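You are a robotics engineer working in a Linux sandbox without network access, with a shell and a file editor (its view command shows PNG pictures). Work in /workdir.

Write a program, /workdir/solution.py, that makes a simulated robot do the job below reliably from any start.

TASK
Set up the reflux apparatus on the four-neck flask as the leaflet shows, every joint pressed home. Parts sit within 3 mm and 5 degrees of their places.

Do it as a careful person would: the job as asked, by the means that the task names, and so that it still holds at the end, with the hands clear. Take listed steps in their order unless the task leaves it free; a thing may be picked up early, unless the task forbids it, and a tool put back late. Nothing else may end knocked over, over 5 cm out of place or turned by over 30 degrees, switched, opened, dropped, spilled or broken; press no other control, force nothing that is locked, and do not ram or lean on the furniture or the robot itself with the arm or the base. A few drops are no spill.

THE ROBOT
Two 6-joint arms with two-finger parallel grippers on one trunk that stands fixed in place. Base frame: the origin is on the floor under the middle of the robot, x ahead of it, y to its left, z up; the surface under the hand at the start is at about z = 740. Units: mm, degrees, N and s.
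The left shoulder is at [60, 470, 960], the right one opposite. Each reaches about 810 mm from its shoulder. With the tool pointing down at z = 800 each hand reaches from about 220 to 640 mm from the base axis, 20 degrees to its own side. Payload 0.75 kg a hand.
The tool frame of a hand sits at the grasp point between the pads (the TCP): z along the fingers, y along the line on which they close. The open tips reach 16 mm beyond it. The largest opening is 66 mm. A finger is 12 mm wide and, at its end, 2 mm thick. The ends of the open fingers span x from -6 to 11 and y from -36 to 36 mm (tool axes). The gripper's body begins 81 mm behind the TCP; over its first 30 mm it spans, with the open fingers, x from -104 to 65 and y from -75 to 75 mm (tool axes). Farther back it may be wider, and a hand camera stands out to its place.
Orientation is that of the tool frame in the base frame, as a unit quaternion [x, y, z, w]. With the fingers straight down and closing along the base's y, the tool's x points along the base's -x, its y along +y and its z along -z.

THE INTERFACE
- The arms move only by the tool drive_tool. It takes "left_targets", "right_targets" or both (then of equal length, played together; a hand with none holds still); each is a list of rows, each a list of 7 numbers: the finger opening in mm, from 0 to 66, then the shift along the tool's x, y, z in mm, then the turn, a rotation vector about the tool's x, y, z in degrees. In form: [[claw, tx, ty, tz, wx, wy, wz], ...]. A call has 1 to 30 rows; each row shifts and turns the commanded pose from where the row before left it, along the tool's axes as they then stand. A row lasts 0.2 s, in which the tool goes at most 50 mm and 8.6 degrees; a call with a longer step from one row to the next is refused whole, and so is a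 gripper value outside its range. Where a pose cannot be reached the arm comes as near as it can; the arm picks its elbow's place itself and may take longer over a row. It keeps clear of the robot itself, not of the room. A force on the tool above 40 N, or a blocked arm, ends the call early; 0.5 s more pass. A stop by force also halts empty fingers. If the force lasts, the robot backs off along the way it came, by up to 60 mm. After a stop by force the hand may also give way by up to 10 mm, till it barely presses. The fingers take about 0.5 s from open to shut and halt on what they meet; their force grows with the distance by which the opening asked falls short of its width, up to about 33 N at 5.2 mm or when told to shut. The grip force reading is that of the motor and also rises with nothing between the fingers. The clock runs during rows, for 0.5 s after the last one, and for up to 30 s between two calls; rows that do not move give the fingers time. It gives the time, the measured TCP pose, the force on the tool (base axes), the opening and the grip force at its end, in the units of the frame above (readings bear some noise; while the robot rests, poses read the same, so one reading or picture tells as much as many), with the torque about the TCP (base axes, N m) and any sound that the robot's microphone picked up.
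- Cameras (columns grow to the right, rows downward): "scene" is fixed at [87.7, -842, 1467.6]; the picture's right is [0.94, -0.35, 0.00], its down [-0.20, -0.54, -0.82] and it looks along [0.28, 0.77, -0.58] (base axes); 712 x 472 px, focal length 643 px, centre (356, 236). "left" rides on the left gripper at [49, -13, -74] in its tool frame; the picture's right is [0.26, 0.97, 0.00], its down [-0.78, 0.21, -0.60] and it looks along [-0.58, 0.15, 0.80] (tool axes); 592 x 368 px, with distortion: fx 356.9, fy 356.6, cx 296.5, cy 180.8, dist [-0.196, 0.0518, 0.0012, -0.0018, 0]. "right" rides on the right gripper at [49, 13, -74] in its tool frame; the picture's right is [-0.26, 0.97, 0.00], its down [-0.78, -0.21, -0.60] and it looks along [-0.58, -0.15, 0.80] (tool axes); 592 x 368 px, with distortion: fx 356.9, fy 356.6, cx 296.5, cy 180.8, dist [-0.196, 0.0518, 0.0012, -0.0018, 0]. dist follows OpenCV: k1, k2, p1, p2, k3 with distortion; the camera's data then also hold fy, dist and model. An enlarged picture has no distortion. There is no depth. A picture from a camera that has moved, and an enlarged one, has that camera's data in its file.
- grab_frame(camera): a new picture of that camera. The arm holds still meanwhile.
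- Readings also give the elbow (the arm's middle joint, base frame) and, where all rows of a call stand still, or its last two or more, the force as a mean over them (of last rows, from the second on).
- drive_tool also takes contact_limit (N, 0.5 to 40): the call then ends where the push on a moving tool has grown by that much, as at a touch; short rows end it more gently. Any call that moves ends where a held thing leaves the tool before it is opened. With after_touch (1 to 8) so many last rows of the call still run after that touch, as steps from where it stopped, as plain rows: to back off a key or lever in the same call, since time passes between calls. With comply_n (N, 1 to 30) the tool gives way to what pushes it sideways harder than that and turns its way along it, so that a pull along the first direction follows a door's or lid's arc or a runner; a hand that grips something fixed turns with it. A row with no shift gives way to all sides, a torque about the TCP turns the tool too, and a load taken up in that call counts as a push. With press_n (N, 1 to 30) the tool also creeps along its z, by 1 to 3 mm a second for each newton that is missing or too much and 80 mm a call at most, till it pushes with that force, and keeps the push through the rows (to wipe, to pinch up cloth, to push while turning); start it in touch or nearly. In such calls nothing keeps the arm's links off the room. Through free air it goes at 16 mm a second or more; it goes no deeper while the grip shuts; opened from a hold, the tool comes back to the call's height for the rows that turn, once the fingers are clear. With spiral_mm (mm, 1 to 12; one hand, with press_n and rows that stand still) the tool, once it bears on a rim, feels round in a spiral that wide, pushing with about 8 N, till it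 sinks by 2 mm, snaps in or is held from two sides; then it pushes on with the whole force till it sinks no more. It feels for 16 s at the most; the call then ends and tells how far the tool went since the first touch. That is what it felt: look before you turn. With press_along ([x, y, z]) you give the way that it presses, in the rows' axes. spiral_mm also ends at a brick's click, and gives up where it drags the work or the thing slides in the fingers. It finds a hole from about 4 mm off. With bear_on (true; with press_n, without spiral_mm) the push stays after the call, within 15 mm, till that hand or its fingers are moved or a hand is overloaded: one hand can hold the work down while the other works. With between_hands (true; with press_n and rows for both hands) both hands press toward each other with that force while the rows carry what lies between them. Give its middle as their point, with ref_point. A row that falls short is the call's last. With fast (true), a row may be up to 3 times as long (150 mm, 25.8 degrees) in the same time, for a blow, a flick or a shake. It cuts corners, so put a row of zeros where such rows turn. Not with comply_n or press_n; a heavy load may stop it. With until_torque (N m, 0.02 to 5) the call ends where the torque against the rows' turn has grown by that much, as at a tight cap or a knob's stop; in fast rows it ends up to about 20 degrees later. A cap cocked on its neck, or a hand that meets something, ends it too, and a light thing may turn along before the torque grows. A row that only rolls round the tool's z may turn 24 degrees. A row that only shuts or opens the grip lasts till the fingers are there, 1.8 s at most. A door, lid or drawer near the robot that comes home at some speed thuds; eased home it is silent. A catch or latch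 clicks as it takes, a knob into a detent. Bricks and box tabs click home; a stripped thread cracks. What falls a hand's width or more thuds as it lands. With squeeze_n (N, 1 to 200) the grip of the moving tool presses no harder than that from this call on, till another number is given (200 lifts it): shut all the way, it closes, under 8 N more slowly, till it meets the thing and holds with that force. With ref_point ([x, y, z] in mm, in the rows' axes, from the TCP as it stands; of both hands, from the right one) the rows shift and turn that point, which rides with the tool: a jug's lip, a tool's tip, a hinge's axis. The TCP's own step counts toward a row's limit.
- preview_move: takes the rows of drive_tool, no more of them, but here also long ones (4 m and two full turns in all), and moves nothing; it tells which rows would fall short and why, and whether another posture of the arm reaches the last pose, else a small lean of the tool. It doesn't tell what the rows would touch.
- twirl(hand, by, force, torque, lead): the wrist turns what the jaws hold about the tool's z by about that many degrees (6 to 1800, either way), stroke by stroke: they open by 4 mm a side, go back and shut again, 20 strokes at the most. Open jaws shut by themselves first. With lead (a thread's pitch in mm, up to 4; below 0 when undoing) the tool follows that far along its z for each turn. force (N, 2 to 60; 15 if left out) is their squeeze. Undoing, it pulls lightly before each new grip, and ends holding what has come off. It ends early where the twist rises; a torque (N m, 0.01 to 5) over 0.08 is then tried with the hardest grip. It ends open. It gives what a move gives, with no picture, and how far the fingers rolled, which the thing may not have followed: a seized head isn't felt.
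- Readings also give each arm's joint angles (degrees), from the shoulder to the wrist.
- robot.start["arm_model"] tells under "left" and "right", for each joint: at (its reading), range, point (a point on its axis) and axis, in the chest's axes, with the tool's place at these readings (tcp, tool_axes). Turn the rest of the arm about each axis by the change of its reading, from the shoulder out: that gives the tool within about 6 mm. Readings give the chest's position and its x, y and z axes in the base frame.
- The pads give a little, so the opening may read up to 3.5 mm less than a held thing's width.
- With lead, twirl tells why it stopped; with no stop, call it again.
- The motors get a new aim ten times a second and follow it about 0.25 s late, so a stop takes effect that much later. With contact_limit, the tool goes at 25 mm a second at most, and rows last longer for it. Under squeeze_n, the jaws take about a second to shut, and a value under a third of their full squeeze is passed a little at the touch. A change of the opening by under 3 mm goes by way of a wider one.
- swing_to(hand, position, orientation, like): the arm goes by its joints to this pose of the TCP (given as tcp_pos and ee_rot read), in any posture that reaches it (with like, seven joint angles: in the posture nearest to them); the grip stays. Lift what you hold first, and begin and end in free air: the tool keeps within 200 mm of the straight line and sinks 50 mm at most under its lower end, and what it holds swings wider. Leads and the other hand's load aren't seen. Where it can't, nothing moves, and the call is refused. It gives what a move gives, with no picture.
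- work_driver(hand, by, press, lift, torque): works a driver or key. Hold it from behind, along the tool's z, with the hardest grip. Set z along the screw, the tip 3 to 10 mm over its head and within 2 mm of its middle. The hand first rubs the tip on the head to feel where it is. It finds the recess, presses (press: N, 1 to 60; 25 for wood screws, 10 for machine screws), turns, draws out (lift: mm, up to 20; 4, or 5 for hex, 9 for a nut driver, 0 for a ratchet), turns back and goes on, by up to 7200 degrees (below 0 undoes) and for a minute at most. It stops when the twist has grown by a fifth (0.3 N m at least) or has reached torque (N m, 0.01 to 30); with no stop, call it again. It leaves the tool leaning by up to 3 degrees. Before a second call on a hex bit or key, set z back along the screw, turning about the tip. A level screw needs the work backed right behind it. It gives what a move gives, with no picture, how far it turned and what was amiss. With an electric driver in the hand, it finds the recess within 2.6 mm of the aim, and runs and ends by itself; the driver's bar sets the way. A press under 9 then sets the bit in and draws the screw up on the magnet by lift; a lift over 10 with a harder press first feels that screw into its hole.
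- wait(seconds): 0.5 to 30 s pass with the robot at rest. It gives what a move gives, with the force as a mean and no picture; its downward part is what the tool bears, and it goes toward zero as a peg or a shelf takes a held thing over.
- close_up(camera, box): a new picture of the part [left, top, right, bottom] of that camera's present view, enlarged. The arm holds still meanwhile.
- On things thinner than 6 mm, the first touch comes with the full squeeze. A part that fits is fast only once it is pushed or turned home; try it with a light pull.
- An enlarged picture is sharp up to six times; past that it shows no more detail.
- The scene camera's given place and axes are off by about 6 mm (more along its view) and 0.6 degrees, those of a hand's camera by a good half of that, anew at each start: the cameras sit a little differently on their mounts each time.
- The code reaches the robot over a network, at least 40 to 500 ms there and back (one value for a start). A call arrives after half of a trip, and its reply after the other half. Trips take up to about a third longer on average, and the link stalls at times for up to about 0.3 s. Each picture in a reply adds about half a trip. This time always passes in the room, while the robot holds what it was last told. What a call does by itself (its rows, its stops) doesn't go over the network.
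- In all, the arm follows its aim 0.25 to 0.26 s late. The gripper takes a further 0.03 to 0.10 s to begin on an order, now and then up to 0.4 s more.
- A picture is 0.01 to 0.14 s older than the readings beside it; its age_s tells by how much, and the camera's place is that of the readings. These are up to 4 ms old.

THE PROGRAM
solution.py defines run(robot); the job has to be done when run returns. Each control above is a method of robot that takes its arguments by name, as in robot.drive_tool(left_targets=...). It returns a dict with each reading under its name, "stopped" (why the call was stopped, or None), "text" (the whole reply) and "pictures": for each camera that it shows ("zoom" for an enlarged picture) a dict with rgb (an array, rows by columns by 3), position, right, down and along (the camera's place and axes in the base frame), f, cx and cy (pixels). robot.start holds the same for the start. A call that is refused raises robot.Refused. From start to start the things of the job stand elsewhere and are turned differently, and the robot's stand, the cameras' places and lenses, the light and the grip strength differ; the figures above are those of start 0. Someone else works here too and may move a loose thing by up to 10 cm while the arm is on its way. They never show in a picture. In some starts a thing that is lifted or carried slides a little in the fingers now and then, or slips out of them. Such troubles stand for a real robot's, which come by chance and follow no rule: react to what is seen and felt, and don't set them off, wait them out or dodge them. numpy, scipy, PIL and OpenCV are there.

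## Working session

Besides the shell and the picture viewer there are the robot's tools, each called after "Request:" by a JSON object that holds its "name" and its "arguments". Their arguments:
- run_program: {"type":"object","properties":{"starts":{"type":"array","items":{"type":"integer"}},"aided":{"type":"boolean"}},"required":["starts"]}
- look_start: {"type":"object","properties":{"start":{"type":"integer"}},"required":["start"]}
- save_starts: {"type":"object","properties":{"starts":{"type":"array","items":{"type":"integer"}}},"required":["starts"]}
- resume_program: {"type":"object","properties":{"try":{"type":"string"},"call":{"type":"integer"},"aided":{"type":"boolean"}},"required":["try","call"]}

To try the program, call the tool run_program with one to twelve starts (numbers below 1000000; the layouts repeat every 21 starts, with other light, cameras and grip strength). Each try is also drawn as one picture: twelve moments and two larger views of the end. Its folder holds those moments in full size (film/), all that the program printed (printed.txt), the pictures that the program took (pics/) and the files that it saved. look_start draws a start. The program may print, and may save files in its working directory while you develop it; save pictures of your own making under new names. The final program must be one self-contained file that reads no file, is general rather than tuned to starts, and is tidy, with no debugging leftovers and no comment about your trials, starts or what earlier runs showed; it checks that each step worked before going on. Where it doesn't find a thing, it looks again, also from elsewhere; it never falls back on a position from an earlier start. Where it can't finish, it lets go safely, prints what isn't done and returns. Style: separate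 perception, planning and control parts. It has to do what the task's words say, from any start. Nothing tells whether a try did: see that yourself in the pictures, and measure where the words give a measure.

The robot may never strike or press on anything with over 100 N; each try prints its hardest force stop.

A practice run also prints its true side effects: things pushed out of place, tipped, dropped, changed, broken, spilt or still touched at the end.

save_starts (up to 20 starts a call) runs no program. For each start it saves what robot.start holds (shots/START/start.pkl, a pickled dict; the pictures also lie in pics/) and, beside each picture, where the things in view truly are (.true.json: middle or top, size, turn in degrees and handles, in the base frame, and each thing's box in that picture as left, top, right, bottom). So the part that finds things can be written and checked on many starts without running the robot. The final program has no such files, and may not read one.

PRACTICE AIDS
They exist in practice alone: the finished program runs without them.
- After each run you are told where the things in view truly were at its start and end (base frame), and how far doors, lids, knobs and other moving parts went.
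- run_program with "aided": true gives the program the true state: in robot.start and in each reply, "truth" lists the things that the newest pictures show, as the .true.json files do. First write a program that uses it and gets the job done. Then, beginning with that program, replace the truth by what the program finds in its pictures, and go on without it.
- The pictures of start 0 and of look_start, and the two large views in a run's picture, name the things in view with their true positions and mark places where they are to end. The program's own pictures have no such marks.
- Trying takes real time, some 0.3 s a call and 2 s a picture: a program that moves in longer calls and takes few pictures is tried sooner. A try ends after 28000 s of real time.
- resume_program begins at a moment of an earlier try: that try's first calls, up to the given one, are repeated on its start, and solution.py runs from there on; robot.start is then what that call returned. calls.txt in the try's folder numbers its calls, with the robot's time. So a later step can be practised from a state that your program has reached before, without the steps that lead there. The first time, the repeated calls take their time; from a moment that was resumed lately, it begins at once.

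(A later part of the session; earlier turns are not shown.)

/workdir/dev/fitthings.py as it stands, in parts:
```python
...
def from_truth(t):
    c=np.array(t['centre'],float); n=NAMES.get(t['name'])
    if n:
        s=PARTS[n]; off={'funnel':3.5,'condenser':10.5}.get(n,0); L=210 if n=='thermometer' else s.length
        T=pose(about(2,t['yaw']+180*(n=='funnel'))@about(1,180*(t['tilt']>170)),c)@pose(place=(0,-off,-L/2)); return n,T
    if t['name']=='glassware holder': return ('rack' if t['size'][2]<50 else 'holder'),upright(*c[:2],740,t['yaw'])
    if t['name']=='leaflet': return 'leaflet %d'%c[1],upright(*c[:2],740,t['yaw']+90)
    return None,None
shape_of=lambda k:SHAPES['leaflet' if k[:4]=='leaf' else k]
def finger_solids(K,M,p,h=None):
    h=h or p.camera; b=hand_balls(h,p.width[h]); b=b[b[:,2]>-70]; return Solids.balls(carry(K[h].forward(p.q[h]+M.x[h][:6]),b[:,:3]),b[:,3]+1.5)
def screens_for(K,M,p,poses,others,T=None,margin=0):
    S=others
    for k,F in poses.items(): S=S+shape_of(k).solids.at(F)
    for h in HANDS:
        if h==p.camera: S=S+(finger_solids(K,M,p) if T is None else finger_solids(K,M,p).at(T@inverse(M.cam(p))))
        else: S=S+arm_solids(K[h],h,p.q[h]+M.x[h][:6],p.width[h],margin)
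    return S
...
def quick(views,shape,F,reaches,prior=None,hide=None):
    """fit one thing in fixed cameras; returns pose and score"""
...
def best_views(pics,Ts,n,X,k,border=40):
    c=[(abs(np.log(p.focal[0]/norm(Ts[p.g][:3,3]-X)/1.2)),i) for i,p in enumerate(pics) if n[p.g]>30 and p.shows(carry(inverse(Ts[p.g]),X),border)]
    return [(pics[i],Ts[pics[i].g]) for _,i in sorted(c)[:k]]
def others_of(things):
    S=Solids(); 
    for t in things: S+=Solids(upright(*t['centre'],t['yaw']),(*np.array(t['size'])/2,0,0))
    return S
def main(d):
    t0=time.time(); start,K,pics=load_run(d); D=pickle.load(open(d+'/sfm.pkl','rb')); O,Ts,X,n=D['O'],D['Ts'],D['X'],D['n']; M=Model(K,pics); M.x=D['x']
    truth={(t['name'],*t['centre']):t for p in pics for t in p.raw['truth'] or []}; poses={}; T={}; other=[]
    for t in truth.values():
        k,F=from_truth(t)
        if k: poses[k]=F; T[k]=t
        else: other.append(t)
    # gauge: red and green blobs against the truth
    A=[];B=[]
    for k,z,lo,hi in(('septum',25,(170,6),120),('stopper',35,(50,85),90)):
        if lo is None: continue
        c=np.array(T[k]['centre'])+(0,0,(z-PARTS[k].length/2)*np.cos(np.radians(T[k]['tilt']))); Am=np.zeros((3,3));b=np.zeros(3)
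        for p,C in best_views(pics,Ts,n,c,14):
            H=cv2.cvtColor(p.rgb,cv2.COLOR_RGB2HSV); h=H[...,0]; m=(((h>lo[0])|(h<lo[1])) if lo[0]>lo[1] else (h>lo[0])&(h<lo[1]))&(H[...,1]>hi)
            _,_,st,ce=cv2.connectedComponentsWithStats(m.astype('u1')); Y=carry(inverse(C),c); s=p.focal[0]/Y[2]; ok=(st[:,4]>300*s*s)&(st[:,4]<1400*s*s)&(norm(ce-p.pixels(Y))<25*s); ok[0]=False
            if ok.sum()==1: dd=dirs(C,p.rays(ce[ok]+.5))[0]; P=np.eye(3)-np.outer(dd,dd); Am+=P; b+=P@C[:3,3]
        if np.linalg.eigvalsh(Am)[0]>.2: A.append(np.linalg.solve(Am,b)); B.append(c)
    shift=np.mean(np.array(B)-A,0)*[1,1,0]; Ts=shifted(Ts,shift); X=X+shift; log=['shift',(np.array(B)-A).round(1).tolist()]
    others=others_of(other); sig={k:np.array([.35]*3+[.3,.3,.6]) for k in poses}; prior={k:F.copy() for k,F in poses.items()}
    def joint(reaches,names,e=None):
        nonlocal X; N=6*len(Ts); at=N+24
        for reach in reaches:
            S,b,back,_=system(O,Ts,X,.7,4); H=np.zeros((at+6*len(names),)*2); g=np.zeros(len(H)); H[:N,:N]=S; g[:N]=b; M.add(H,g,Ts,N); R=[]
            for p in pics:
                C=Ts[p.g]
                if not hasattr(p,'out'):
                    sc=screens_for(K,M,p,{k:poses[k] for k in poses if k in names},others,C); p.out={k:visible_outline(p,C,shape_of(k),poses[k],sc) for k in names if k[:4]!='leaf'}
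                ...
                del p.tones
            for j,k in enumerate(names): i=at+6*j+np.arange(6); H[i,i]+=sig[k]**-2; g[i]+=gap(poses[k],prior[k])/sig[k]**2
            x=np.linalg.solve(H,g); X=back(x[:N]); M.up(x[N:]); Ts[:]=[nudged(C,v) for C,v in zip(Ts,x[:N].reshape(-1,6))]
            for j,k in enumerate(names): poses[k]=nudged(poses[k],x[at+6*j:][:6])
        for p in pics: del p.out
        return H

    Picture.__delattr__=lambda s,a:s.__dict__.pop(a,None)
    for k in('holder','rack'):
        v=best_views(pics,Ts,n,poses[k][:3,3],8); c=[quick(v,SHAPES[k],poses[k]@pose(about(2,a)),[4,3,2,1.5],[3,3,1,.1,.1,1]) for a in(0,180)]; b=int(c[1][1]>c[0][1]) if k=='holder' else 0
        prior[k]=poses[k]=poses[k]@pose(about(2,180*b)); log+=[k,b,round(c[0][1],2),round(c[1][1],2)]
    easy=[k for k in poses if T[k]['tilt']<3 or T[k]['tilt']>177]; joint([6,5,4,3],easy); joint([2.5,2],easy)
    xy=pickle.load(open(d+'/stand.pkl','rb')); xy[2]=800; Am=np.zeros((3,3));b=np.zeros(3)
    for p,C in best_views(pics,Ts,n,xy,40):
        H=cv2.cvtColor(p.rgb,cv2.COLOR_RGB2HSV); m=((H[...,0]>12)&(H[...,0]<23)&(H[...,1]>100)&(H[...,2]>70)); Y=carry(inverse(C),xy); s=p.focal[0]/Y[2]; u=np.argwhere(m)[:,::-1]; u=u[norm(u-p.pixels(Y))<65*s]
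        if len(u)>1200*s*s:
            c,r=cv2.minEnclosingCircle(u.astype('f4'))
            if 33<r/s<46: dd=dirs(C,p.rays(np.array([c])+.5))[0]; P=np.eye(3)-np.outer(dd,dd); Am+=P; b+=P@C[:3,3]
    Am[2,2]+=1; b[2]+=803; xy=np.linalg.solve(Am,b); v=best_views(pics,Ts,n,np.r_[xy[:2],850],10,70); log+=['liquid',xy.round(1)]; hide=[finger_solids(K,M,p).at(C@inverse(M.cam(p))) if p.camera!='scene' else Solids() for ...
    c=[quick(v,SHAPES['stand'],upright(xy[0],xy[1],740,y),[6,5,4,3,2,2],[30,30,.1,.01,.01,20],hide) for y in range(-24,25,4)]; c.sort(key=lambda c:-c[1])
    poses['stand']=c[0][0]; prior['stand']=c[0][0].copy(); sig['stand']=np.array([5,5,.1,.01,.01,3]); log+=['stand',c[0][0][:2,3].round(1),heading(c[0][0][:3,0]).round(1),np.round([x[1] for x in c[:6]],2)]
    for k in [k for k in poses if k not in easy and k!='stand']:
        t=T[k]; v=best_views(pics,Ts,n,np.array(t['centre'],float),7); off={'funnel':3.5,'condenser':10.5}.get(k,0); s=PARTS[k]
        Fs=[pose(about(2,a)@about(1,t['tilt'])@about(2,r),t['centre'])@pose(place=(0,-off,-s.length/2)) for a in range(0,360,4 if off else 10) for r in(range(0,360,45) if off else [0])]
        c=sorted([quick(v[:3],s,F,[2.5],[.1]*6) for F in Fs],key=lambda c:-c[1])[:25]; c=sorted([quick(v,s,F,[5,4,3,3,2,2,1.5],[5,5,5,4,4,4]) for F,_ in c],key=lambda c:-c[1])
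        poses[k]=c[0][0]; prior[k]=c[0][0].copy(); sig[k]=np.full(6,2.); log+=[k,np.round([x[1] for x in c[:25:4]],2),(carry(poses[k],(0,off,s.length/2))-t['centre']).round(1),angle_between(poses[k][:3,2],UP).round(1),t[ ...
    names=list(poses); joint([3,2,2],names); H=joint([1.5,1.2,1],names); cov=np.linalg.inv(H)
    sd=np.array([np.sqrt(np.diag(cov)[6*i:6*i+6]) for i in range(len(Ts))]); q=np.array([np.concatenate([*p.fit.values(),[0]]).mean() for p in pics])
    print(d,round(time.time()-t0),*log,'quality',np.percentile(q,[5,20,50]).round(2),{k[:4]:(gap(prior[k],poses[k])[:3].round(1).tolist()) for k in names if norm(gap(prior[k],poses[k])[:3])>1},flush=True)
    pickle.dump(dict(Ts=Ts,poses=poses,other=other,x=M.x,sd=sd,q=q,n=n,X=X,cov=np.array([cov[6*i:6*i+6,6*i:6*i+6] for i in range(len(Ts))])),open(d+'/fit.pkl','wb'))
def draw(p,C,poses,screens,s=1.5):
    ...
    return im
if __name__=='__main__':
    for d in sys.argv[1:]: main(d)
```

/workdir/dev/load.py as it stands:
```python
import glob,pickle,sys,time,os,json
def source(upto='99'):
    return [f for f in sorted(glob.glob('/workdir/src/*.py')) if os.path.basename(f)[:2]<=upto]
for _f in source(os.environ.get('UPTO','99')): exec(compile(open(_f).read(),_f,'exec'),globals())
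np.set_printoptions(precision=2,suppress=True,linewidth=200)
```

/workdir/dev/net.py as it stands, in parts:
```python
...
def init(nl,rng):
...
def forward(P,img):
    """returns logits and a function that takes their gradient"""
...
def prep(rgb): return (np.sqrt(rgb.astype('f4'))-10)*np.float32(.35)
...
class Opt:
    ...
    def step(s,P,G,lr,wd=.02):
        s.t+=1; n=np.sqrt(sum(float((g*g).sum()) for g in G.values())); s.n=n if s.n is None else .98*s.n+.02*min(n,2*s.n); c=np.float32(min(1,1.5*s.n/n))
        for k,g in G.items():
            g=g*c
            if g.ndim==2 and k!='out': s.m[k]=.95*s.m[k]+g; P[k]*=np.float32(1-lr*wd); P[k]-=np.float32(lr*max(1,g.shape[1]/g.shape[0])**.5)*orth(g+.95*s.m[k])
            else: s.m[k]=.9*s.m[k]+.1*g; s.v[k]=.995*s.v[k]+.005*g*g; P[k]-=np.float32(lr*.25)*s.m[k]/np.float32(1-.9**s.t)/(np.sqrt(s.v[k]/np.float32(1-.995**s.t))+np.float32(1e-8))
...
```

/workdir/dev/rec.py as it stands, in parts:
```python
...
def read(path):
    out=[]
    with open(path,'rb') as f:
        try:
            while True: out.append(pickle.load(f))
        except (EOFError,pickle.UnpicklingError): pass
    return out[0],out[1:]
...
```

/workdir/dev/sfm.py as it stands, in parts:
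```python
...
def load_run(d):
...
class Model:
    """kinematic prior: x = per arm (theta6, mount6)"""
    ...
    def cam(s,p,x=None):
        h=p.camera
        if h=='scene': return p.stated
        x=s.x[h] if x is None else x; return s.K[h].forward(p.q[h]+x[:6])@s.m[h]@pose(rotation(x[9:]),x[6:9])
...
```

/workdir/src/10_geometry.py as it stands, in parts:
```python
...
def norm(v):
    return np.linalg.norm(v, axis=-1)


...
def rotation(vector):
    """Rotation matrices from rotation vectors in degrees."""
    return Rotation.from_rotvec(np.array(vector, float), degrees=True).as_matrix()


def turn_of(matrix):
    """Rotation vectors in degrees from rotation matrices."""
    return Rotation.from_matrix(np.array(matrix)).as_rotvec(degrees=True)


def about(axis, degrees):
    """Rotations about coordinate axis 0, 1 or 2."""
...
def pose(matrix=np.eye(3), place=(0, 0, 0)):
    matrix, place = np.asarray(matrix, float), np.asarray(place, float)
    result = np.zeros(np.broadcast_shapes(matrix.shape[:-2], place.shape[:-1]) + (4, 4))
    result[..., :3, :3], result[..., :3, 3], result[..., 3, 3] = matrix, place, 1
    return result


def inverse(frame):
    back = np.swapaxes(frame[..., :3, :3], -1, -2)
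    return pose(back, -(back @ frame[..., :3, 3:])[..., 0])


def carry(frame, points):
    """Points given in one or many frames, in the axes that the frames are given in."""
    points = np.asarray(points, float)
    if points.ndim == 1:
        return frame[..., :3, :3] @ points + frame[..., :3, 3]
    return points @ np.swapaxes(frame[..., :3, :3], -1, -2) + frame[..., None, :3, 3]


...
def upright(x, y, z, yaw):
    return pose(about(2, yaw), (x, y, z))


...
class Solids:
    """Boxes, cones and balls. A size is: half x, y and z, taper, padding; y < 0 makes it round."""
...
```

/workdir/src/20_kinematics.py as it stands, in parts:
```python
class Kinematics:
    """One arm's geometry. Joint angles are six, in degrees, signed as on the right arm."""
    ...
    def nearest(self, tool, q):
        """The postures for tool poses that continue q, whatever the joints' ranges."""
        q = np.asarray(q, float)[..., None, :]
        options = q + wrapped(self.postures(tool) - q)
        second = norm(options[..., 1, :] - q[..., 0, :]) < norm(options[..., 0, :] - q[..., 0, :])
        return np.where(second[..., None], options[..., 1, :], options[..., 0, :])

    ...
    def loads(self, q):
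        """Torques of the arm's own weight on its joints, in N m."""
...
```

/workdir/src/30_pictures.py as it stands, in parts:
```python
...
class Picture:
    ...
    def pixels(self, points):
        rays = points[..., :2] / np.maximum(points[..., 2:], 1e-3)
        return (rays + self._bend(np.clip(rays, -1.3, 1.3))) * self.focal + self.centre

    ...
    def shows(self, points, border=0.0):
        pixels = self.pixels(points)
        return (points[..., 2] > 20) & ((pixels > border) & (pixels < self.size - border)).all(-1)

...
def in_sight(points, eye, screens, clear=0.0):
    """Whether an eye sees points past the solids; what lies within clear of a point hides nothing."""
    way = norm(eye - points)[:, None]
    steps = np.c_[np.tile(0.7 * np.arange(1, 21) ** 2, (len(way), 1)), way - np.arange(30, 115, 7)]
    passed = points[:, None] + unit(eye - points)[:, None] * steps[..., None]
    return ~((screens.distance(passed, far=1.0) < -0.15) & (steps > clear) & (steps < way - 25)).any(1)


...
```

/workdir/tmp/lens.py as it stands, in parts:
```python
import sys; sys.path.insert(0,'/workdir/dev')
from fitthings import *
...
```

```bash
cd /workdir && export OMP_NUM_THREADS=1 OPENBLAS_NUM_THREADS=1 MALLOC_TRIM_THRESHOLD_=500000000 MALLOC_MMAP_THRESHOLD_=100000000; pkill -f fitthings.py; python3 - <<'E'
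s=open('dev/fitthings.py').read()
a=s.index("    # gauge: red"); b=s.index("    others=others_of(other)")
s=s[:a]+'''    A=[];B=[];log=[]; fingers=lambda v:[finger_solids(K,M,p).at(C@inverse(M.cam(p))) if p.camera!='scene' else Solids() for p,C in v]
    for k in('holder','rack'):
        v=best_views(pics,Ts,n,poses[k][:3,3],6,70); hide=fingers(v)
        c=sorted([quick(v,SHAPES[k],poses[k]@pose(place=(x,y,0)),[6,5,4,3,2,2],[20,20,1,.1,.1,2],hide) for x in(-9,-3,3,9) for y in(-9,-3,3,9)],key=lambda c:-c[1])[0]
        c=[quick(v,SHAPES[k],c[0]@pose(about(2,a)),[3,2,1.5],[3,3,1,.1,.1,1],hide) for a in(0,180)]; b=int(c[1][1]>c[0][1]) if k=='holder' else 0
        poses[k]=poses[k]@pose(about(2,180*b)); A.append(c[b][0][:2,3]@[1,1j]); B.append(poses[k][:2,3]@[1,1j]); log+=[k,b,round(c[0][1],2),round(c[1][1],2)]
    z=(B[0]-B[1])/(A[0]-A[1]); Rz=about(2,np.degrees(np.angle(z))); a=np.array([A[0].real,A[0].imag,740]); b=np.array([B[0].real,B[0].imag,740]); sim=lambda P:(P-a)@Rz.T*abs(z)+b
    Ts=pose(Rz@Ts[:,:3,:3],sim(Ts[:,:3,3])); X=sim(X); log+=['gauge',(b-a).round(1),round(abs(z),3),np.degrees(np.angle(z)).round(1)]
'''+s[b:]
a=s.index("    for k in('holder','rack'):\n        v=best_views(pics,Ts,n,poses[k][:3,3],8)"); b=s.index("    easy=[")
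s=s[:a]+s[b:]
s=s.replace("joint([6,5,4,3],easy); joint([2.5,2],easy)","joint([4,4,3,3,2,2],easy)").replace("joint([3,2,2],names); H=joint([1.5,1.2,1],names)","joint([4,3,3,2,2],names); H=joint([2,1.5,1.5,1.2,1],names)")
s=s.replace("np.round([x[1] for x in c[:6]],2)","np.round(c[0][1],2)").replace("for y in range(-24,25,4)","for y in (-4,0,4)").replace("c[:25:4]","c[:25:8]")
s=s.replace("sig['stand']=np.array([5,5,.1,.01,.01,3])","prior['stand']=upright(*(c[0][0][:2,3]/50).round()*50,740,0); sig['stand']=np.array([1,1,.1,.01,.01,.5])")
open('dev/fitthings.py','w').write(s)
E
(python3 dev/fitthings.py runs/018_start10* runs/019_start101[0-7] > tmp/fit1.log 2>&1 &); (python3 dev/fitthings.py runs/019_start1018 runs/020_start10* > tmp/fit2.log 2>&1 &)
cat > dev/labels.py <<'E'
"""marks of every well-posed picture of the given runs -> marks.pkl in each"""
from fitthings import *
LABELS=sorted({l for s in SHAPES.values() for l,_ in s.marks})+['clutter','tray']
def marks_of(p,C,poses,other,bodies):
    out=[]; solids={k:shape_of(k).solids.at(F) for k,F in poses.items()}; I=inverse(C)
    items=[(k,[l for l,_ in shape_of(k).marks],carry(F,[m for _,m in shape_of(k).marks])) for k,F in poses.items()]
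    for i,t in enumerate(other):
        solids[i]=others_of([t]); items.append((i,['tray' if t['size'][2]<35 and t['size'][0]>100 else 'clutter'],np.array([t['centre']],float)))
    for k,L,X in items:
        Y=carry(I,X); ok=p.shows(Y,-12)
        if not ok.any(): continue
        S=bodies
        for j,s in solids.items():
            if j!=k: S=S+s
        vis=in_sight(X,C[:3,3],S,3 if k in PARTS else 8)&p.shows(Y,1)
        if k in('stand','holder','rack'): vis&=in_sight(X,C[:3,3],solids[k],20)|np.isin(L,['stand liquid','stand clamp'])
        if str(k)[:4]=='leaf': vis&=carry(inverse(poses[k]),C[:3,3])[0]<-60
        for l,u,y,v in zip(np.array(L)[ok],p.pixels(Y[ok]),Y[ok],vis[ok]): out.append((LABELS.index(l),*u,p.focal[0]/y[2],v))
    return np.array(out,'f4').reshape(-1,5)
if __name__=='__main__':
  for d in sys.argv[1:]:
    start,K,pics=load_run(d); D=pickle.load(open(d+'/fit.pkl','rb')); M=Model(K,pics); M.x=D['x']; out=[]
    for p,q in zip(pics,D['q']):
        C=D['Ts'][p.g]
        if q<.38 and not(q==0 and D['n'][p.g]>40): continue
        out.append(dict(jpg=p.raw['jpg'],marks=marks_of(p,C,D['poses'],D['other'],screens_for(K,M,p,{},Solids(),C)),cam=p.camera))
    pickle.dump(out,open(d+'/marks.pkl','wb')); print(d,len(out),len(pics),sum(o['marks'][:,4].sum() for o in out),flush=True)
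E
cat > dev/train.py <<'E'
import sys; sys.path.insert(0,'/workdir/dev')
import numpy as np,cv2,pickle,glob,time,json,os,net
from labels import LABELS
cv2.setNumThreads(1); NL=len(LABELS); S=192; G=S//4
FLIP=np.array([LABELS.index(l.replace('left','@').replace('right','left').replace('@','right')) if l.startswith('leaflet') else i for i,l in enumerate(LABELS)])
SIGMA=np.array([2. if l in('clutter','tray') else 1.4 if l.startswith('leaflet') or l in('stand liquid','thermometer stem') else 1. for l in LABELS])
PICK=np.array([.15 if l in('clutter','tray') else .25 if l.startswith('leaflet') else .3 if l.startswith(('rack','holder')) or 'corner' in l else .5 if l.startswith('stand') and l[6:] not in('side','mouth') else .75 if l.startswith(('funnel','condenser')) else 1 for l in LABELS])
def sample(d,rng):
    im=cv2.imdecode(d['jpg'],1); M=d['marks']; w=M[:,4]*PICK[M[:,0].astype(int)]*(M[:,3]>.33)*np.minimum(M[:,3],1.5); H,W=im.shape[:2]
    if w.sum()>0 and rng.random()<.88:
        m=M[rng.choice(len(M),p=w/w.sum())]; z=np.clip(m[3]*np.exp(rng.normal(-.03,.22)),.5,2.6*np.exp(-abs(rng.normal(0,.3))))/m[3]; c=m[1:3]+rng.uniform(-70,70,2)/z
    else: z=np.exp(rng.normal(-.15,.3)); c=rng.uniform([40,40],[W-40,H-40])
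    a=rng.uniform(-np.pi,np.pi) if rng.random()<.5 else rng.normal(0,.15); f=rng.random()<.5; R=np.array([[np.cos(a),-np.sin(a)],[np.sin(a),np.cos(a)]])@(np.diag([-1 if f else 1,1])+rng.normal(0,.03,(2,2)))*z
    if z<.75: im=cv2.GaussianBlur(im,(0,0),.42*np.sqrt(1/z**2-1))
    t=S/2-R@c; im=cv2.warpAffine(im,np.c_[R,t+R@[.5,.5]-.5],(S,S),flags=cv2.INTER_CUBIC,borderValue=(100,100,100))[...,::-1].astype('f4')
    U=M[:,1:3]@R.T+t; vis=M[:,4]>0
    if rng.random()<.25:
        for _ in range(rng.integers(1,3)):
            p=rng.uniform(20,S-20,2); a=rng.uniform(0,7); e=np.array([np.cos(a),np.sin(a)]); n=e[::-1]*[1,-1]; b=rng.uniform(3,14); mask=np.zeros((S,S),'u1'); sp=rng.uniform(20,80)
            cv2.fillPoly(mask,[np.array([p+b*n,p-b*n,p+300*e-sp*n,p+300*e+sp*n]).astype(int)],255,cv2.LINE_AA); al=cv2.GaussianBlur(mask,(0,0),.6).astype('f4')[...,None]/255
            im=im*(1-al)+al*np.float32(rng.uniform(20,75)); u=np.clip(U,0,S-1).astype(int); vis&=mask[u[:,1],u[:,0]]==0
    s=rng.uniform(.75,1.25); C=(s*np.eye(3)+(1-s)/3+rng.normal(0,.025,(3,3)))*np.exp(rng.normal(0,.05,(3,1))+rng.normal(0,.2)); im=cv2.transform(im,C.astype('f4'))+np.float32(rng.normal(0,7))
    if rng.random()<.3: im=cv2.GaussianBlur(im,(0,0),rng.uniform(.4,1.))
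    elif rng.random()<.3: im=cv2.addWeighted(im,1.6,cv2.GaussianBlur(im,(0,0),1.2),-.6,0)
    o=rng.integers(0,64,2); im+=NOISE[o[0]:o[0]+S,o[1]:o[1]+S]*np.float32(rng.uniform(0,2.2)**2)
    Y=np.zeros((G,G,NL),'f4'); Wt=np.ones((G,G,NL),'f4'); x=np.arange(G,dtype='f4')+.5
    for m,u,v in sorted(zip(M,U/4,vis),key=lambda t:t[2]):
        if (u<-4).any() or (u>G+4).any(): continue
        l=FLIP[int(m[0])] if f else int(m[0]); g=np.outer(np.exp(-.5*((x-u[1])/SIGMA[l])**2),np.exp(-.5*((x-u[0])/SIGMA[l])**2))
        if v and .36<m[3]*z<3.6 and (u>0).all() and (u<G).all(): Y[...,l]=np.maximum(Y[...,l],g); Wt[...,l][g>.02]=1
        else: Wt[...,l][g>.003]=0
    return net.prep(np.clip(im,0,255)),Y,Wt
NOISE=np.random.default_rng(0).normal(size=(S+64,S+64,3)).astype('f4')
def peaks(z,thr=-1.5):
    m=cv2.dilate(z,np.ones((3,3),'u1')); i,j,l=np.nonzero((z==m)&(z>thr)); p=np.pad(1/(1+np.exp(-z)),((2,2),(2,2),(0,0))); o=np.arange(-2,3); w=p[i[:,None,None]+2+o[:,None],j[:,None,None]+2+o,l[:,None,None]]**2
    return np.c_[l,(j+.5+(w.sum(1)*o).sum(1)/w.sum((1,2)))*4,(i+.5+(w.sum(2)*o).sum(1)/w.sum((1,2)))*4,p[i+2,j+2,l]]
def run(P,rgb):
    H,W=rgb.shape[:2]; return net.forward(P,net.prep(np.pad(rgb,((0,-H%32),(0,-W%32),(0,0)),constant_values=100))[None])[0][0]
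def evaluate(P,V,detail=False):
    E=[];fp=[]
    for d in V:
        K=peaks(run(P,cv2.imdecode(d['jpg'],1)[...,::-1])); M=d['marks']
        for m in M[(M[:,4]>0)&(M[:,3]>.6)&(M[:,3]<2.6)]:
            k=K[K[:,0]==m[0]]; E.append((m[0],np.linalg.norm(k[:,1:3]-m[1:3],axis=1).min() if len(k) else 99))
        for k in K[K[:,3]>.3]:
            m=M[M[:,0]==k[0]]
            if not len(m) or np.linalg.norm(m[:,1:3]-k[1:3],axis=1).min()>8: fp.append(int(k[0]))
    E=np.array(E); part=np.array([not l.startswith(('leaf','clut','tray')) for l in LABELS])[E[:,0].astype(int)]; e=E[part,1]
    if detail:
        for i,l in enumerate(LABELS): x=E[E[:,0]==i,1]; print('%s %d %.2f %.1f fp%d'%(l,len(x),(x<6).mean(),np.median(x[x<6]),fp.count(i)),end=' | ')
    return 'recall %.3f median %.2f p90 %.2f false/pic %.2f'%((e<6).mean(),np.median(e[e<6]),np.percentile(e[e<6],90),len(fp)/len(V))
def load(pats): return [d for p in pats for f in sorted(glob.glob(p)) for d in pickle.load(open(f+'/marks.pkl','rb'))]
if __name__=='__main__':
    cfg=json.loads(sys.argv[1]); rng=np.random.default_rng(int(time.time())); D=load(cfg['train']); V=load(cfg['val'])[::cfg.get('skip',3)]
    w=np.array([d.get('w',1)*(.3+np.sqrt((d['marks'][:,4]*PICK[d['marks'][:,0].astype(int)]*(d['marks'][:,3]>.45)).sum())) for d in D]); w=np.cumsum(w/w.sum())
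    P=pickle.load(open(cfg['init'],'rb')) if 'init' in cfg else net.init(NL,rng); O=net.Opt(P); N=cfg['steps']; L=[]; t0=time.time(); print(len(D),len(V),flush=True); A={k:v.copy() for k,v in P.items()}
    for it in range(1,N+1):
        X,Y,Wt=map(np.array,zip(*[sample(D[min(np.searchsorted(w,rng.random()),len(D)-1)],rng) for _ in range(8)]))
        z,back=net.forward(P,X); np.clip(z,-16,16,out=z); p=1/(1+np.exp(-z)); Wt*=1+2*Y; g=(p-Y)*Wt
        if it%10==0: L.append(float((g*(p-Y)).sum()/(Y*Y*Wt).sum()))
        O.step(P,back(g),cfg['lr']*min(it/200,1,.02+(N-it)/(N*cfg.get('decay',.7))),cfg.get('wd',.02))
        if it%5==0:
            for k in P: A[k]+=np.float32(max(.02,5/it))*(P[k]-A[k])
        if it%cfg.get('every',1000)==0 or it==N: print(it,round(time.time()-t0),'%.3f'%np.mean(L),evaluate(A,V),flush=True); L=[]; pickle.dump(A,open(cfg['out'],'wb'))
E
sleep 420; cat tmp/fit?.log | cut -c6-400
```

```text
018_start1008 88 holder 0 0.6 0.47 rack 0 0.72 0.72 gauge [ 5.2 -0.7  0. ] 0.999 0.1 liquid [ 399.1 -149.6  804.2] stand [ 399.7 -150. ] 0.0 0.65 quality [0.19 0.56 0.62] {'dryi': [-0.0, -0.1, 1.0]}
018_start1009 88 holder 0 0.69 0.52 rack 0 0.6 0.6 gauge [ 3.3 -5.9  0. ] 0.999 -0.7 liquid [399.2 -50.4 803.9] stand [400.1 -50.2] 0.0 0.64 quality [0.34 0.55 0.6 ] {'funn': [0.1, -0.5, 1.0]}
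019_start1010 87 holder 0 0.66 0.49 rack 0 0.69 0.69 gauge [-2.5 -1.1  0. ] 0.995 0.4 liquid [ 449.2 -100.5  804.4] stand [ 450.1 -100. ] -0.1 0.53 adapter [0.63 0.29 0.22 0.16] [-0.5  0.4 -1.1] 86.1 86 quality [0.44 0.5  0.57] {'funn': [-0.4, 0.3, 1.0]}
019_start1011 80 holder 0 0.64 0.46 rack 0 0.65 0.65 gauge [-3.3 -2.1  0. ] 0.999 -0.1 liquid [450.1  99.9 803.5] stand [450.4 100.2] -0.0 0.59 quality [0.   0.49 0.55] {'funn': [0.7, 0.1, 1.1], 'cond': [0.5, 0.3, 0.8]}
019_start1018 89 holder 0 0.63 0.47 rack 0 0.7 0.7 gauge [-4.9 -7.6  0. ] 0.999 -1.2 liquid [ 450.2 -201.5  803.7] stand [ 451.4 -200.5] 0.0 0.5 quality [0.   0.49 0.56] {'sept': [0.8, -0.9, 0.3], 'funn': [1.1, 0.7, 0.7], 'cond': [0.3, -1.0, 1.0], 'rack': [1.1, -0.0, -0.3]}
020_start1019 80 holder 0 0.64 0.41 rack 0 0.74 0.74 gauge [-0.1 -2.3  0. ] 0.998 -0.6 liquid [ 449.7 -100.2  805. ] stand [450.4 -99.8] 0.1 0.61 adapter [0.63 0.26 0.15 0.12] [ 1.  -0.5  0.1] 86.0 86 quality [0.   0.54 0.6 ] {}
020_start1020 83 holder 0 0.57 0.49 rack 0 0.62 0.62 gauge [-0.9 -3.4  0. ] 0.998 -0.5 liquid [ 449.5 -149.4  804.8] stand [ 450. -150.] 0.1 0.66 quality [0.   0.54 0.61] {'funn': [-0.4, -0.3, 0.9]}
020_start1021 77 holder 0 0.55 0.37 rack 0 0.57 0.57 gauge [-4.2 -2.6  0. ] 0.999 -0.3 liquid [399.6 -99.8 803.4] stand [ 400.6 -100.1] -0.0 0.59 drying tube [0.53 0.21 0.19 0.15] [ 0.4 -0.4 -1. ] 89.3 90 quality [0.   0.53 0.6 ] {'dryi': [0.2, 0.1, 1.1]}
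020_start1022 82 holder 0 0.4 0.31 rack 0 0.68 0.68 gauge [-8.4  4.6  0. ] 0.998 1.4 liquid [401.2 -50.8 804.6] stand [400.6 -49.8] -0.2 0.5 condenser [0.43 0.24 0.21 0.17] [-0.5 -0.8  1.5] 75.9 76 drying tube [0.55 0.21 0.16 0.13] [-0.9  1.1 -0.8] 92.0 91 quality [0.   0.49 0.58] {'sept': [-1.0, -0.1, -0.0], 'funn': [1.2, 0.7, 1.2], 'hold': [1.4, 0.4, -0.2]}
```

```bash
cd /workdir && export OMP_NUM_THREADS=1 OPENBLAS_NUM_THREADS=1; cat > tmp/ident0.py <<'E'
import sys; sys.path.insert(0,'/workdir/dev')
from fitthings import *
out=[]
for d in sorted(glob.glob('runs/0[12][089]_start10*')):
    if not os.path.exists(d+'/fit.pkl'): continue
    start,K,pics=load_run(d); D=pickle.load(open(d+'/fit.pkl','rb')); M=Model(K,pics)
    for h in HANDS:
        R=[p for p in M.rep if p.camera==h and (norm(D['sd'][p.g][:3])<.9)]
        out.append(dict(d=d,h=h,K=start,m=M.m[h],x=D['x'][h],q=np.array([p.q[h] for p in R]),C=np.array([D['Ts'][p.g] for p in R]),cov=np.array([D['cov'][p.g] for p in R]),t=[p.raw['read']['time'] for p in R],w=[p.width[h] for p in R],F=[p.raw['read'][h+'_ft_force'] for p in R]))
pickle.dump(out,open('tmp/ident.pkl','wb')); print([len(o['q']) for o in out])
E
cat > tmp/ident.py <<'E'
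import sys; sys.path.insert(0,'/workdir/dev')
from load import *
from scipy.optimize import least_squares
D=[o for o in pickle.load(open('tmp/ident.pkl','rb')) if len(o['q'])>14]
def fk(k,q,geo):
    T=pose(rotation(geo[3:6]),k.shoulder+geo[:3])@pose(about(2,q[:,0]))@pose(about(0,geo[6]),(geo[7],geo[8],0))@pose(about(1,q[:,1]+k.crank))@pose(about(0,geo[9]),(0,0,k.upper+geo[10]))@pose(about(1,q[:,2]-k.crank))@pose(about(0,geo[11]),(geo[12],0,0))@pose(about(2,q[:,3]),(0,0,k.fore+geo[13]))
    return T@pose(about(0,geo[14]),(geo[15],0,0))@pose(about(1,q[:,4]))@pose(about(0,geo[16]),(geo[17],geo[18],0))@pose(about(2,q[:,5]),(0,0,k.hand))
def gaps(A,B): return np.c_[B[:,:3,3]-A[:,:3,3],turn_of(B[:,:3,:3]@np.swapaxes(A[:,:3,:3],1,2))]
SIG=dict(theta=[2,2,2,3,3,3],mount=[5,5,6,.4,.4,.4],load=[.3]*6,sign=[.5]*6,scale=[1.]*6,sin=[.5]*12,geo=[4,4,4,.5,.5,.01,.3,2,2,.3,3,.3,2,3,.3,1,.3,1,1])
def fit(o,use):
    k=o.setdefault('k',Kinematics(o['K'],o['h'])); q=o['q']; L=k.loads(q); sig=np.concatenate([SIG[u] for u in use]); cut=np.cumsum([len(SIG[u]) for u in use])[:-1]
    def res(x,raw=False):
        v=dict(zip(use,np.split(x,cut))); dq=v['theta']+v.get('load',0)*L+v.get('sign',0)*np.tanh(L/[1,.3,.3,.05,.05,.02])+v.get('scale',0)*(q-q.mean(0))/100
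        if 'sin' in v: dq=dq+v['sin'][:6]*np.sin(np.radians(q))+v['sin'][6:]*np.cos(np.radians(q))
        C=fk(k,q+dq,v.get('geo',np.zeros(19)))@o['m']@pose(rotation(v['mount'][3:]),v['mount'][:3]); r=gaps(C,o['C'])
        if raw: return r,v,k.nearest(o['C']@inverse(C)@k.forward(q+dq),q+dq)-q-dq
        return np.r_[(r/[1,1,1,.2,.2,.2]).ravel(),x/sig]
    return res(least_squares(res,sig*0,loss='soft_l1',f_scale=2,max_nfev=12).x,True)
if __name__=='__main__':
  for use in (['theta','mount'],['theta','mount','load'],['theta','mount','sign'],['theta','mount','scale'],['theta','mount','geo'],['theta','mount','sin'],['theta','mount','load','sign'],['theta','mount','load','sign','geo','sin']):
    R=[fit(o,use) for o in D]; r=np.concatenate([x[0] for x in R]); e=np.concatenate([x[2] for x in R]); print(use[2:],1.48*np.median(abs(r),0),'joints',1.48*np.median(abs(e),0))
    for u in (use if len(use) in(2,6) else use[2:]): a=np.array([x[1][u] for x in R]); print('     ',u,a.mean(0),a.std(0))
E
sleep 330; cat tmp/fit?.log | cut -c6-400 | grep -v -E "start10(08|09|10|11|18|19|20|21|22)"; python3 tmp/ident0.py; python3 tmp/ident.py
```

```text
019_start1012 88 holder 0 0.55 0.41 rack 0 0.65 0.65 gauge [-3.3  5.7  0. ] 1.002 0.8 liquid [451.4  51.  801.4] stand [450.  50.] -0.2 0.62 funnel [0.39 0.27 0.21 0.19] [ 1.2 -0.7 -0. ] 91.4 92 quality [0.38 0.5  0.56] {'funn': [-0.1, 0.1, 1.5], 'cond': [0.5, 0.4, 1.0]}
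019_start1013 65 holder 0 0.63 0.46 rack 0 0.69 0.69 gauge [ 0.8 -3.5  0. ] 1.0 -0.5 liquid [449.3   0.5 803.1] stand [449.7   0.3] -0.0 0.63 stopper [0.62 0.26 0.24 0.15] [ 0.8 -0.2 -0.2] 82.7 82 quality [0.41 0.54 0.59] {'funn': [0.2, -0.2, 1.0]}
019_start1014 78 holder 0 0.69 0.5 rack 0 0.6 0.6 gauge [-2.4 -2.9  0. ] 0.999 -0.5 liquid [449.   98.9 806. ] stand [449.9  99.9] 0.0 0.52 quality [0.22 0.49 0.55] {}
019_start1015 103 holder 0 0.67 0.53 rack 0 0.67 0.68 gauge [-0.3 -4.8  0. ] 1.005 -0.9 liquid [ 450.1 -200.2  804.6] stand [ 450.4 -199.8] 0.0 0.68 funnel [0.41 0.37 0.28 0.2 ] [ 0.7  0.8 -0.1] 36.1 36 condenser [0.46 0.26 0.24 0.19] [ 0.1  0.1 -0.2] 74.8 75 quality [0.   0.58 0.64] {}
019_start1016 76 holder 0 0.48 0.37 rack 0 0.59 0.59 gauge [0.6 1.6 0. ] 1.001 0.4 liquid [ 400.2 -150.6  802.9] stand [ 399.8 -149.9] -0.0 0.59 quality [0.   0.46 0.55] {'dryi': [-0.1, -0.1, 1.1]}
019_start1017 71 holder 0 0.68 0.49 rack 0 0.63 0.63 gauge [-5.1  4.4  0. ] 1.001 0.4 liquid [448.4   0.7 808. ] stand [450.1   0. ] -0.0 0.57 quality [0.45 0.54 0.59] {'funn': [0.8, -0.2, 0.8]}
020_start1023 76 holder 0 0.58 0.43 rack 0 0.63 0.62 gauge [-3.1 -0.8  0. ] 1.001 -0.1 liquid [448.9 100.  807.6] stand [450.2 100.3] 0.1 0.65 drying tube [0.5  0.17 0.13 0.1 ] [-0.3  0.1 -1. ] 89.9 90 quality [0.   0.53 0.6 ] {}
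020_start1024 67 holder 0 0.74 0.55 rack 0 0.63 0.63 gauge [ 1.5 -1.3  0. ] 1.0 -0.5 liquid [ 449.4 -100.9  805.4] stand [450.  -99.9] 0.1 0.64 quality [0.   0.54 0.6 ] {}
020_start1025 86 holder 0 0.62 0.43 rack 0 0.62 0.62 gauge [ 0.1 -3.8  0. ] 1.0 -0.5 liquid [450.2 -49.1 806.8] stand [449.9 -50.1] 0.1 0.58 quality [0.37 0.51 0.6 ] {}
020_start1026 96 holder 0 0.58 0.47 rack 0 0.67 0.67 gauge [-1.5 -2.7  0. ] 1.001 -0.1 liquid [449.5  -0.8 804.2] stand [450.2   0.6] -0.1 0.62 septum [0.3  0.29 0.25 0.18] [-0.3 -1.2  0.4] 10.3 10 condenser [0.5  0.23 0.21 0.17] [-0.1  0.7  0.1] 76.0 76 quality [0.43 0.52 0.59] {'sept': [-0.9, 2.6, -0.4]}
020_start1027 68 holder 0 0.52 0.41 rack 0 0.67 0.67 gauge [-2.4  2.   0. ] 1.001 0.4 liquid [399.9  51.3 805. ] stand [400.2  50.1] -0.0 0.58 drying tube [0.62 0.21 0.14 0.11] [0.1 0.2 0.6] 88.9 90 quality [0.   0.49 0.56] {}
[34, 32, 29, 32, 22, 41, 31, 36, 33, 29, 29, 33, 30, 34, 16, 26, 32, 34, 34, 34, 13, 44, 25, 28, 26, 35, 24, 36, 28, 32, 33, 19, 26, 37, 29, 40, 27, 40, 31, 33]
[] [1.19 1.17 1.09 0.14 0.15 0.12] joints [0.21 0.22 0.34 0.25 0.28 0.45]
      theta [-0.18 -0.25  0.28  0.63 -0.54  0.44] [1.02 0.55 0.67 2.36 1.68 2.35]
      mount [-0.27  0.63 -1.87 -0.    0.    0.01] [2.36 2.66 3.92 0.22 0.27 0.2 ]
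['load'] [1.07 1.21 0.79 0.14 0.15 0.12] joints [0.22 0.22 0.33 0.24 0.28 0.43]
      load [ 0.    0.03 -0.05  0.01 -0.04 -0.06] [0.   0.06 0.1  0.2  0.12 0.12]
['sign'] [1.14 1.13 1.11 0.14 0.15 0.13] joints [0.21 0.22 0.33 0.25 0.29 0.43]
      sign [ 0.   -0.01  0.02  0.01 -0.03 -0.04] [0.   0.04 0.05 0.09 0.06 0.08]
['scale'] [0.91 0.9  0.72 0.15 0.16 0.16] joints [0.16 0.21 0.3  0.25 0.29 0.44]
      scale [0.32 0.36 0.11 0.   0.1  0.01] [0.56 0.6  0.21 0.11 0.17 0.08]
['geo'] [0.6  0.59 0.51 0.1  0.1  0.09] joints [0.1  0.14 0.23 0.16 0.18 0.23]
      geo [-1.21 -0.01  0.18  0.01 -0.06  0.01  0.05 -0.11  0.03 -0.    0.29  0.03 -0.06  0.21  0.01 -0.06 -0.03 -0.    0.08] [3.44 1.08 0.69 0.23 0.3  0.07 0.25 0.37 0.28 0.17 0.5  0.23 0.38 0.45 0.08 0.27 0.12 0.23 0.3 ]
['sin'] [0.88 0.88 0.72 0.14 0.15 0.15] joints [0.15 0.21 0.3  0.24 0.28 0.43]
      sin [ 0.15  0.19  0.02 -0.03  0.07 -0.01 -0.03 -0.11 -0.08  0.04 -0.04  0.01] [0.4  0.33 0.19 0.13 0.12 0.1  0.29 0.33 0.14 0.16 0.1  0.12]
['load', 'sign'] [1.13 1.26 0.79 0.15 0.16 0.12] joints [0.22 0.23 0.33 0.25 0.29 0.43]
      load [-0.    0.02 -0.05 -0.   -0.02 -0.02] [0.   0.06 0.1  0.2  0.11 0.04]
      sign [-0.   -0.02  0.04  0.   -0.01 -0.03] [0.   0.05 0.09 0.05 0.06 0.07]
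['load', 'sign', 'geo', 'sin'] [0.48 0.46 0.42 0.09 0.09 0.08] joints [0.08 0.11 0.18 0.14 0.14 0.2 ]
      theta [-0.16  0.02  0.01  0.47 -0.49  0.27] [0.63 0.22 0.27 1.94 1.61 1.83]
      mount [-0.18  0.02 -1.21 -0.01 -0.09  0.08] [2.11 2.31 3.34 0.2  0.47 0.5 ]
      load [ 0.    0.   -0.   -0.03  0.01 -0.  ] [0.   0.03 0.05 0.09 0.08 0.01]
      sign [ 0.   -0.01  0.03 -0.01 -0.01 -0.01] [0.   0.06 0.08 0.06 0.05 0.05]
      geo [-1.34  0.01  0.24 -0.02 -0.04  0.    0.05 -0.02  0.02  0.02  0.13  0.03 -0.01  0.18  0.02  0.01 -0.04  0.    0.04] [4.15 1.26 0.69 0.23 0.26 0.05 0.16 0.42 0.32 0.15 0.57 0.14 0.34 0.47 0.08 0.15 0.18 0.19 0.25]
      sin [ 0.06  0.07  0.04 -0.07  0.02  0.01 -0.09 -0.08 -0.06  0.06 -0.05  0.01] [0.19 0.09 0.13 0.29 0.17 0.07 0.34 0.11 0.12 0.22 0.13 0.08]
```

```bash
cd /workdir && export OMP_NUM_THREADS=1 OPENBLAS_NUM_THREADS=1 MALLOC_TRIM_THRESHOLD_=1000000000 MALLOC_MMAP_THRESHOLD_=200000000; python3 dev/labels.py runs/018_start10* runs/019_start10* | cut -c10- | tr '\n' ';' & python3 dev/labels.py runs/020_start10* | cut -c10- | tr '\n' ';'; wait; mkdir -p nets; for lr in 0.004 0.012; do python3 dev/train.py '{"train":["runs/01[89]_start10*","runs/020_start101*","runs/020_start102[123567]"],"val":["runs/020_start102[04]"],"steps":1200,"every":600,"lr":'$lr',"out":"nets/t'$lr'.pkl"}' > tmp/t$lr.log 2>&1 & done; wait; cat tmp/t0.0*.log
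```

```text
start1019 99 107 2152.0;start1020 99 103 2455.0;start1021 92 98 1938.0;start1022 97 107 1913.0;start1023 104 111 2229.0;start1024 103 109 2321.0;start1025 115 123 2497.0;start1026 103 105 2393.0;start1027 95 99 2229.0;start1008 111 113 2432.0;start1009 102 109 2576.0;start1010 109 110 2152.0;start1011 104 112 2504.0;start1012 112 118 2264.0;start1013 97 101 1985.0;start1014 96 104 2529.0;start1015 86 93 2081.0;start1016 95 107 2238.0;start1017 113 117 2757.0;start1018 100 109 2461.0;1830 68
600 174 0.944 recall 0.017 median 2.61 p90 5.17 false/pic 0.00
1200 354 0.798 recall 0.451 median 2.25 p90 4.90 false/pic 7.74
1830 68
600 174 0.937 recall 0.109 median 1.97 p90 4.14 false/pic 0.81
1200 354 0.777 recall 0.582 median 2.12 p90 4.52 false/pic 12.76
```

```bash
cd /workdir && python3 - <<'E'
s=open('dev/train.py').read()
a=s.index("    P=pickle.load(open(cfg['init']")
s=s[:a]+'''    import mmap
    def shared(v): a=np.frombuffer(mmap.mmap(-1,v.nbytes),v.dtype).reshape(v.shape); a[...]=v; return a
    P=pickle.load(open(cfg['init'],'rb')) if 'init' in cfg else net.init(NL,rng); P={k:shared(v) for k,v in P.items()}; count=shared(np.zeros(1,int)); N=cfg['steps']; L=[]; t0=time.time(); print(len(D),len(V),flush=True)
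    child=cfg.get('workers',2)>1 and os.fork()==0; rng=np.random.default_rng(os.getpid()); O=net.Opt(P); A={k:v.copy() for k,v in P.items()}; nxt=cfg.get('every',1000)
    while True:
        count+=1; it=int(count[0])
        if it<=N:
            X,Y,Wt=map(np.array,zip(*[sample(D[min(np.searchsorted(w,rng.random()),len(D)-1)],rng) for _ in range(8)]))
            z,back=net.forward({k:v.copy() for k,v in P.items()},X); np.clip(z,-16,16,out=z); np.exp(z,out=z); p=z/(1+z); p-=Y; g=Y*2; g+=1; Wt*=g; np.multiply(p,Wt,out=g)
            if O.t%10==0: L.append(float((g*p).sum()/(Y*Y*Wt).sum()))
            O.step(P,back(g),cfg['lr']*min(it/200,1,.02+(N-it)/(N*cfg.get('decay',.7))),cfg.get('wd',.02))
        if not child:
            if O.t%3==0:
                for k in P: A[k]+=np.float32(max(.02,3/O.t))*(P[k]-A[k])
            if it>=nxt or it>N: print(it,round(time.time()-t0),'%.3f'%np.mean(L or [0]),evaluate(A,V),flush=True); L=[]; pickle.dump(A,open(cfg['out']+'~','wb')); os.rename(cfg['out']+'~',cfg['out']); nxt+=cfg.get('every',1000)
        if it>N: break
'''
open('dev/train.py','w').write(s)
E
cat > env.sh <<'E'
export OMP_NUM_THREADS=1 OPENBLAS_NUM_THREADS=1 MALLOC_TRIM_THRESHOLD_=1000000000 MALLOC_MMAP_THRESHOLD_=200000000
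cd /workdir
E
. ./env.sh; setsid nohup nice -n 19 python3 dev/train.py '{"train":["runs/01[89]_start10*","runs/020_start101*","runs/020_start102[123567]"],"val":["runs/020_start102[04]"],"steps":36000,"every":2000,"lr":0.01,"wd":0.03,"init":"nets/t0.012.pkl","out":"nets/a.pkl"}' > tmp/a.log 2>&1 &
cat > tmp/ident2.py <<'E'
import sys; sys.path.insert(0,'/workdir/tmp')
from ident import *
import ident
full=list(SIG['geo'])
for name,keep in (('base',range(6)),('base+len',[0,1,2,3,4,5,10,13]),('base+axes',[0,1,2,3,4,5,6,9,11,14,16]),('all',range(19))):
    SIG['geo']=[g if i in keep else 1e-3 for i,g in enumerate(full)]; SIG['geo'][5]=1e-3
    R=[fit(o,['theta','mount','geo']) for o in D]; r=np.concatenate([x[0] for x in R]); print(name,1.48*np.median(abs(r),0),np.percentile(norm(r[:,:3]),[50,90,99]))
    if name=='base':
        for i in range(0,16,2): print('  ',D[i]['d'][-4:],R[i][1]['geo'][:5],R[i+1][1]['geo'][:5],np.array(D[i]['K']['chest position']))
E
python3 tmp/ident2.py
```

```text
base [0.41 0.39 0.41 0.08 0.09 0.07] [0.62 1.25 2.43]
   1008 [ 4.91 -0.81  0.65  0.06 -0.58] [ 3.65  1.58  0.85 -0.12  0.04] [  0.1   0.1 959.9]
   1009 [ 3.79 -0.11  0.26 -0.    0.08] [-4.79 -0.5   2.22 -0.14 -0.61] [  0.1  -0.2 960.2]
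   1010 [-5.26 -3.22 -0.1   0.24 -0.24] [ 1.54  0.22  0.18  0.06 -0.28] [  0.    0.  959.9]
   1011 [-4.11 -0.25  1.07  0.05 -0.16] [-4.87 -2.61  0.92  0.1  -0.2 ] [  0.    0.1 959.9]
   1012 [-5.68  1.47  0.31 -0.08  0.04] [ 5.89 -0.98  0.67  0.15 -0.35] [  0.2  -0.  960. ]
   1013 [ 1.86  0.54 -0.41 -0.17  0.61] [-3.7  -3.3   0.16  0.27 -0.36] [  0.1   0.1 959.9]
   1014 [-0.4   0.81  0.61 -0.22  0.12] [-6.41 -0.77  0.84  0.11 -0.01] [ -0.    0.2 959.9]
   1015 [ 5.13  3.73 -0.39 -0.46  0.19] [-8.6  -2.62  0.63  0.09  0.23] [  0.1  -0.1 960. ]
base+len [0.38 0.39 0.39 0.08 0.09 0.08] [0.59 1.23 2.36]
base+axes [0.41 0.38 0.42 0.08 0.09 0.07] [0.61 1.26 2.43]
all [0.37 0.36 0.38 0.08 0.09 0.07] [0.56 1.17 2.24]
```

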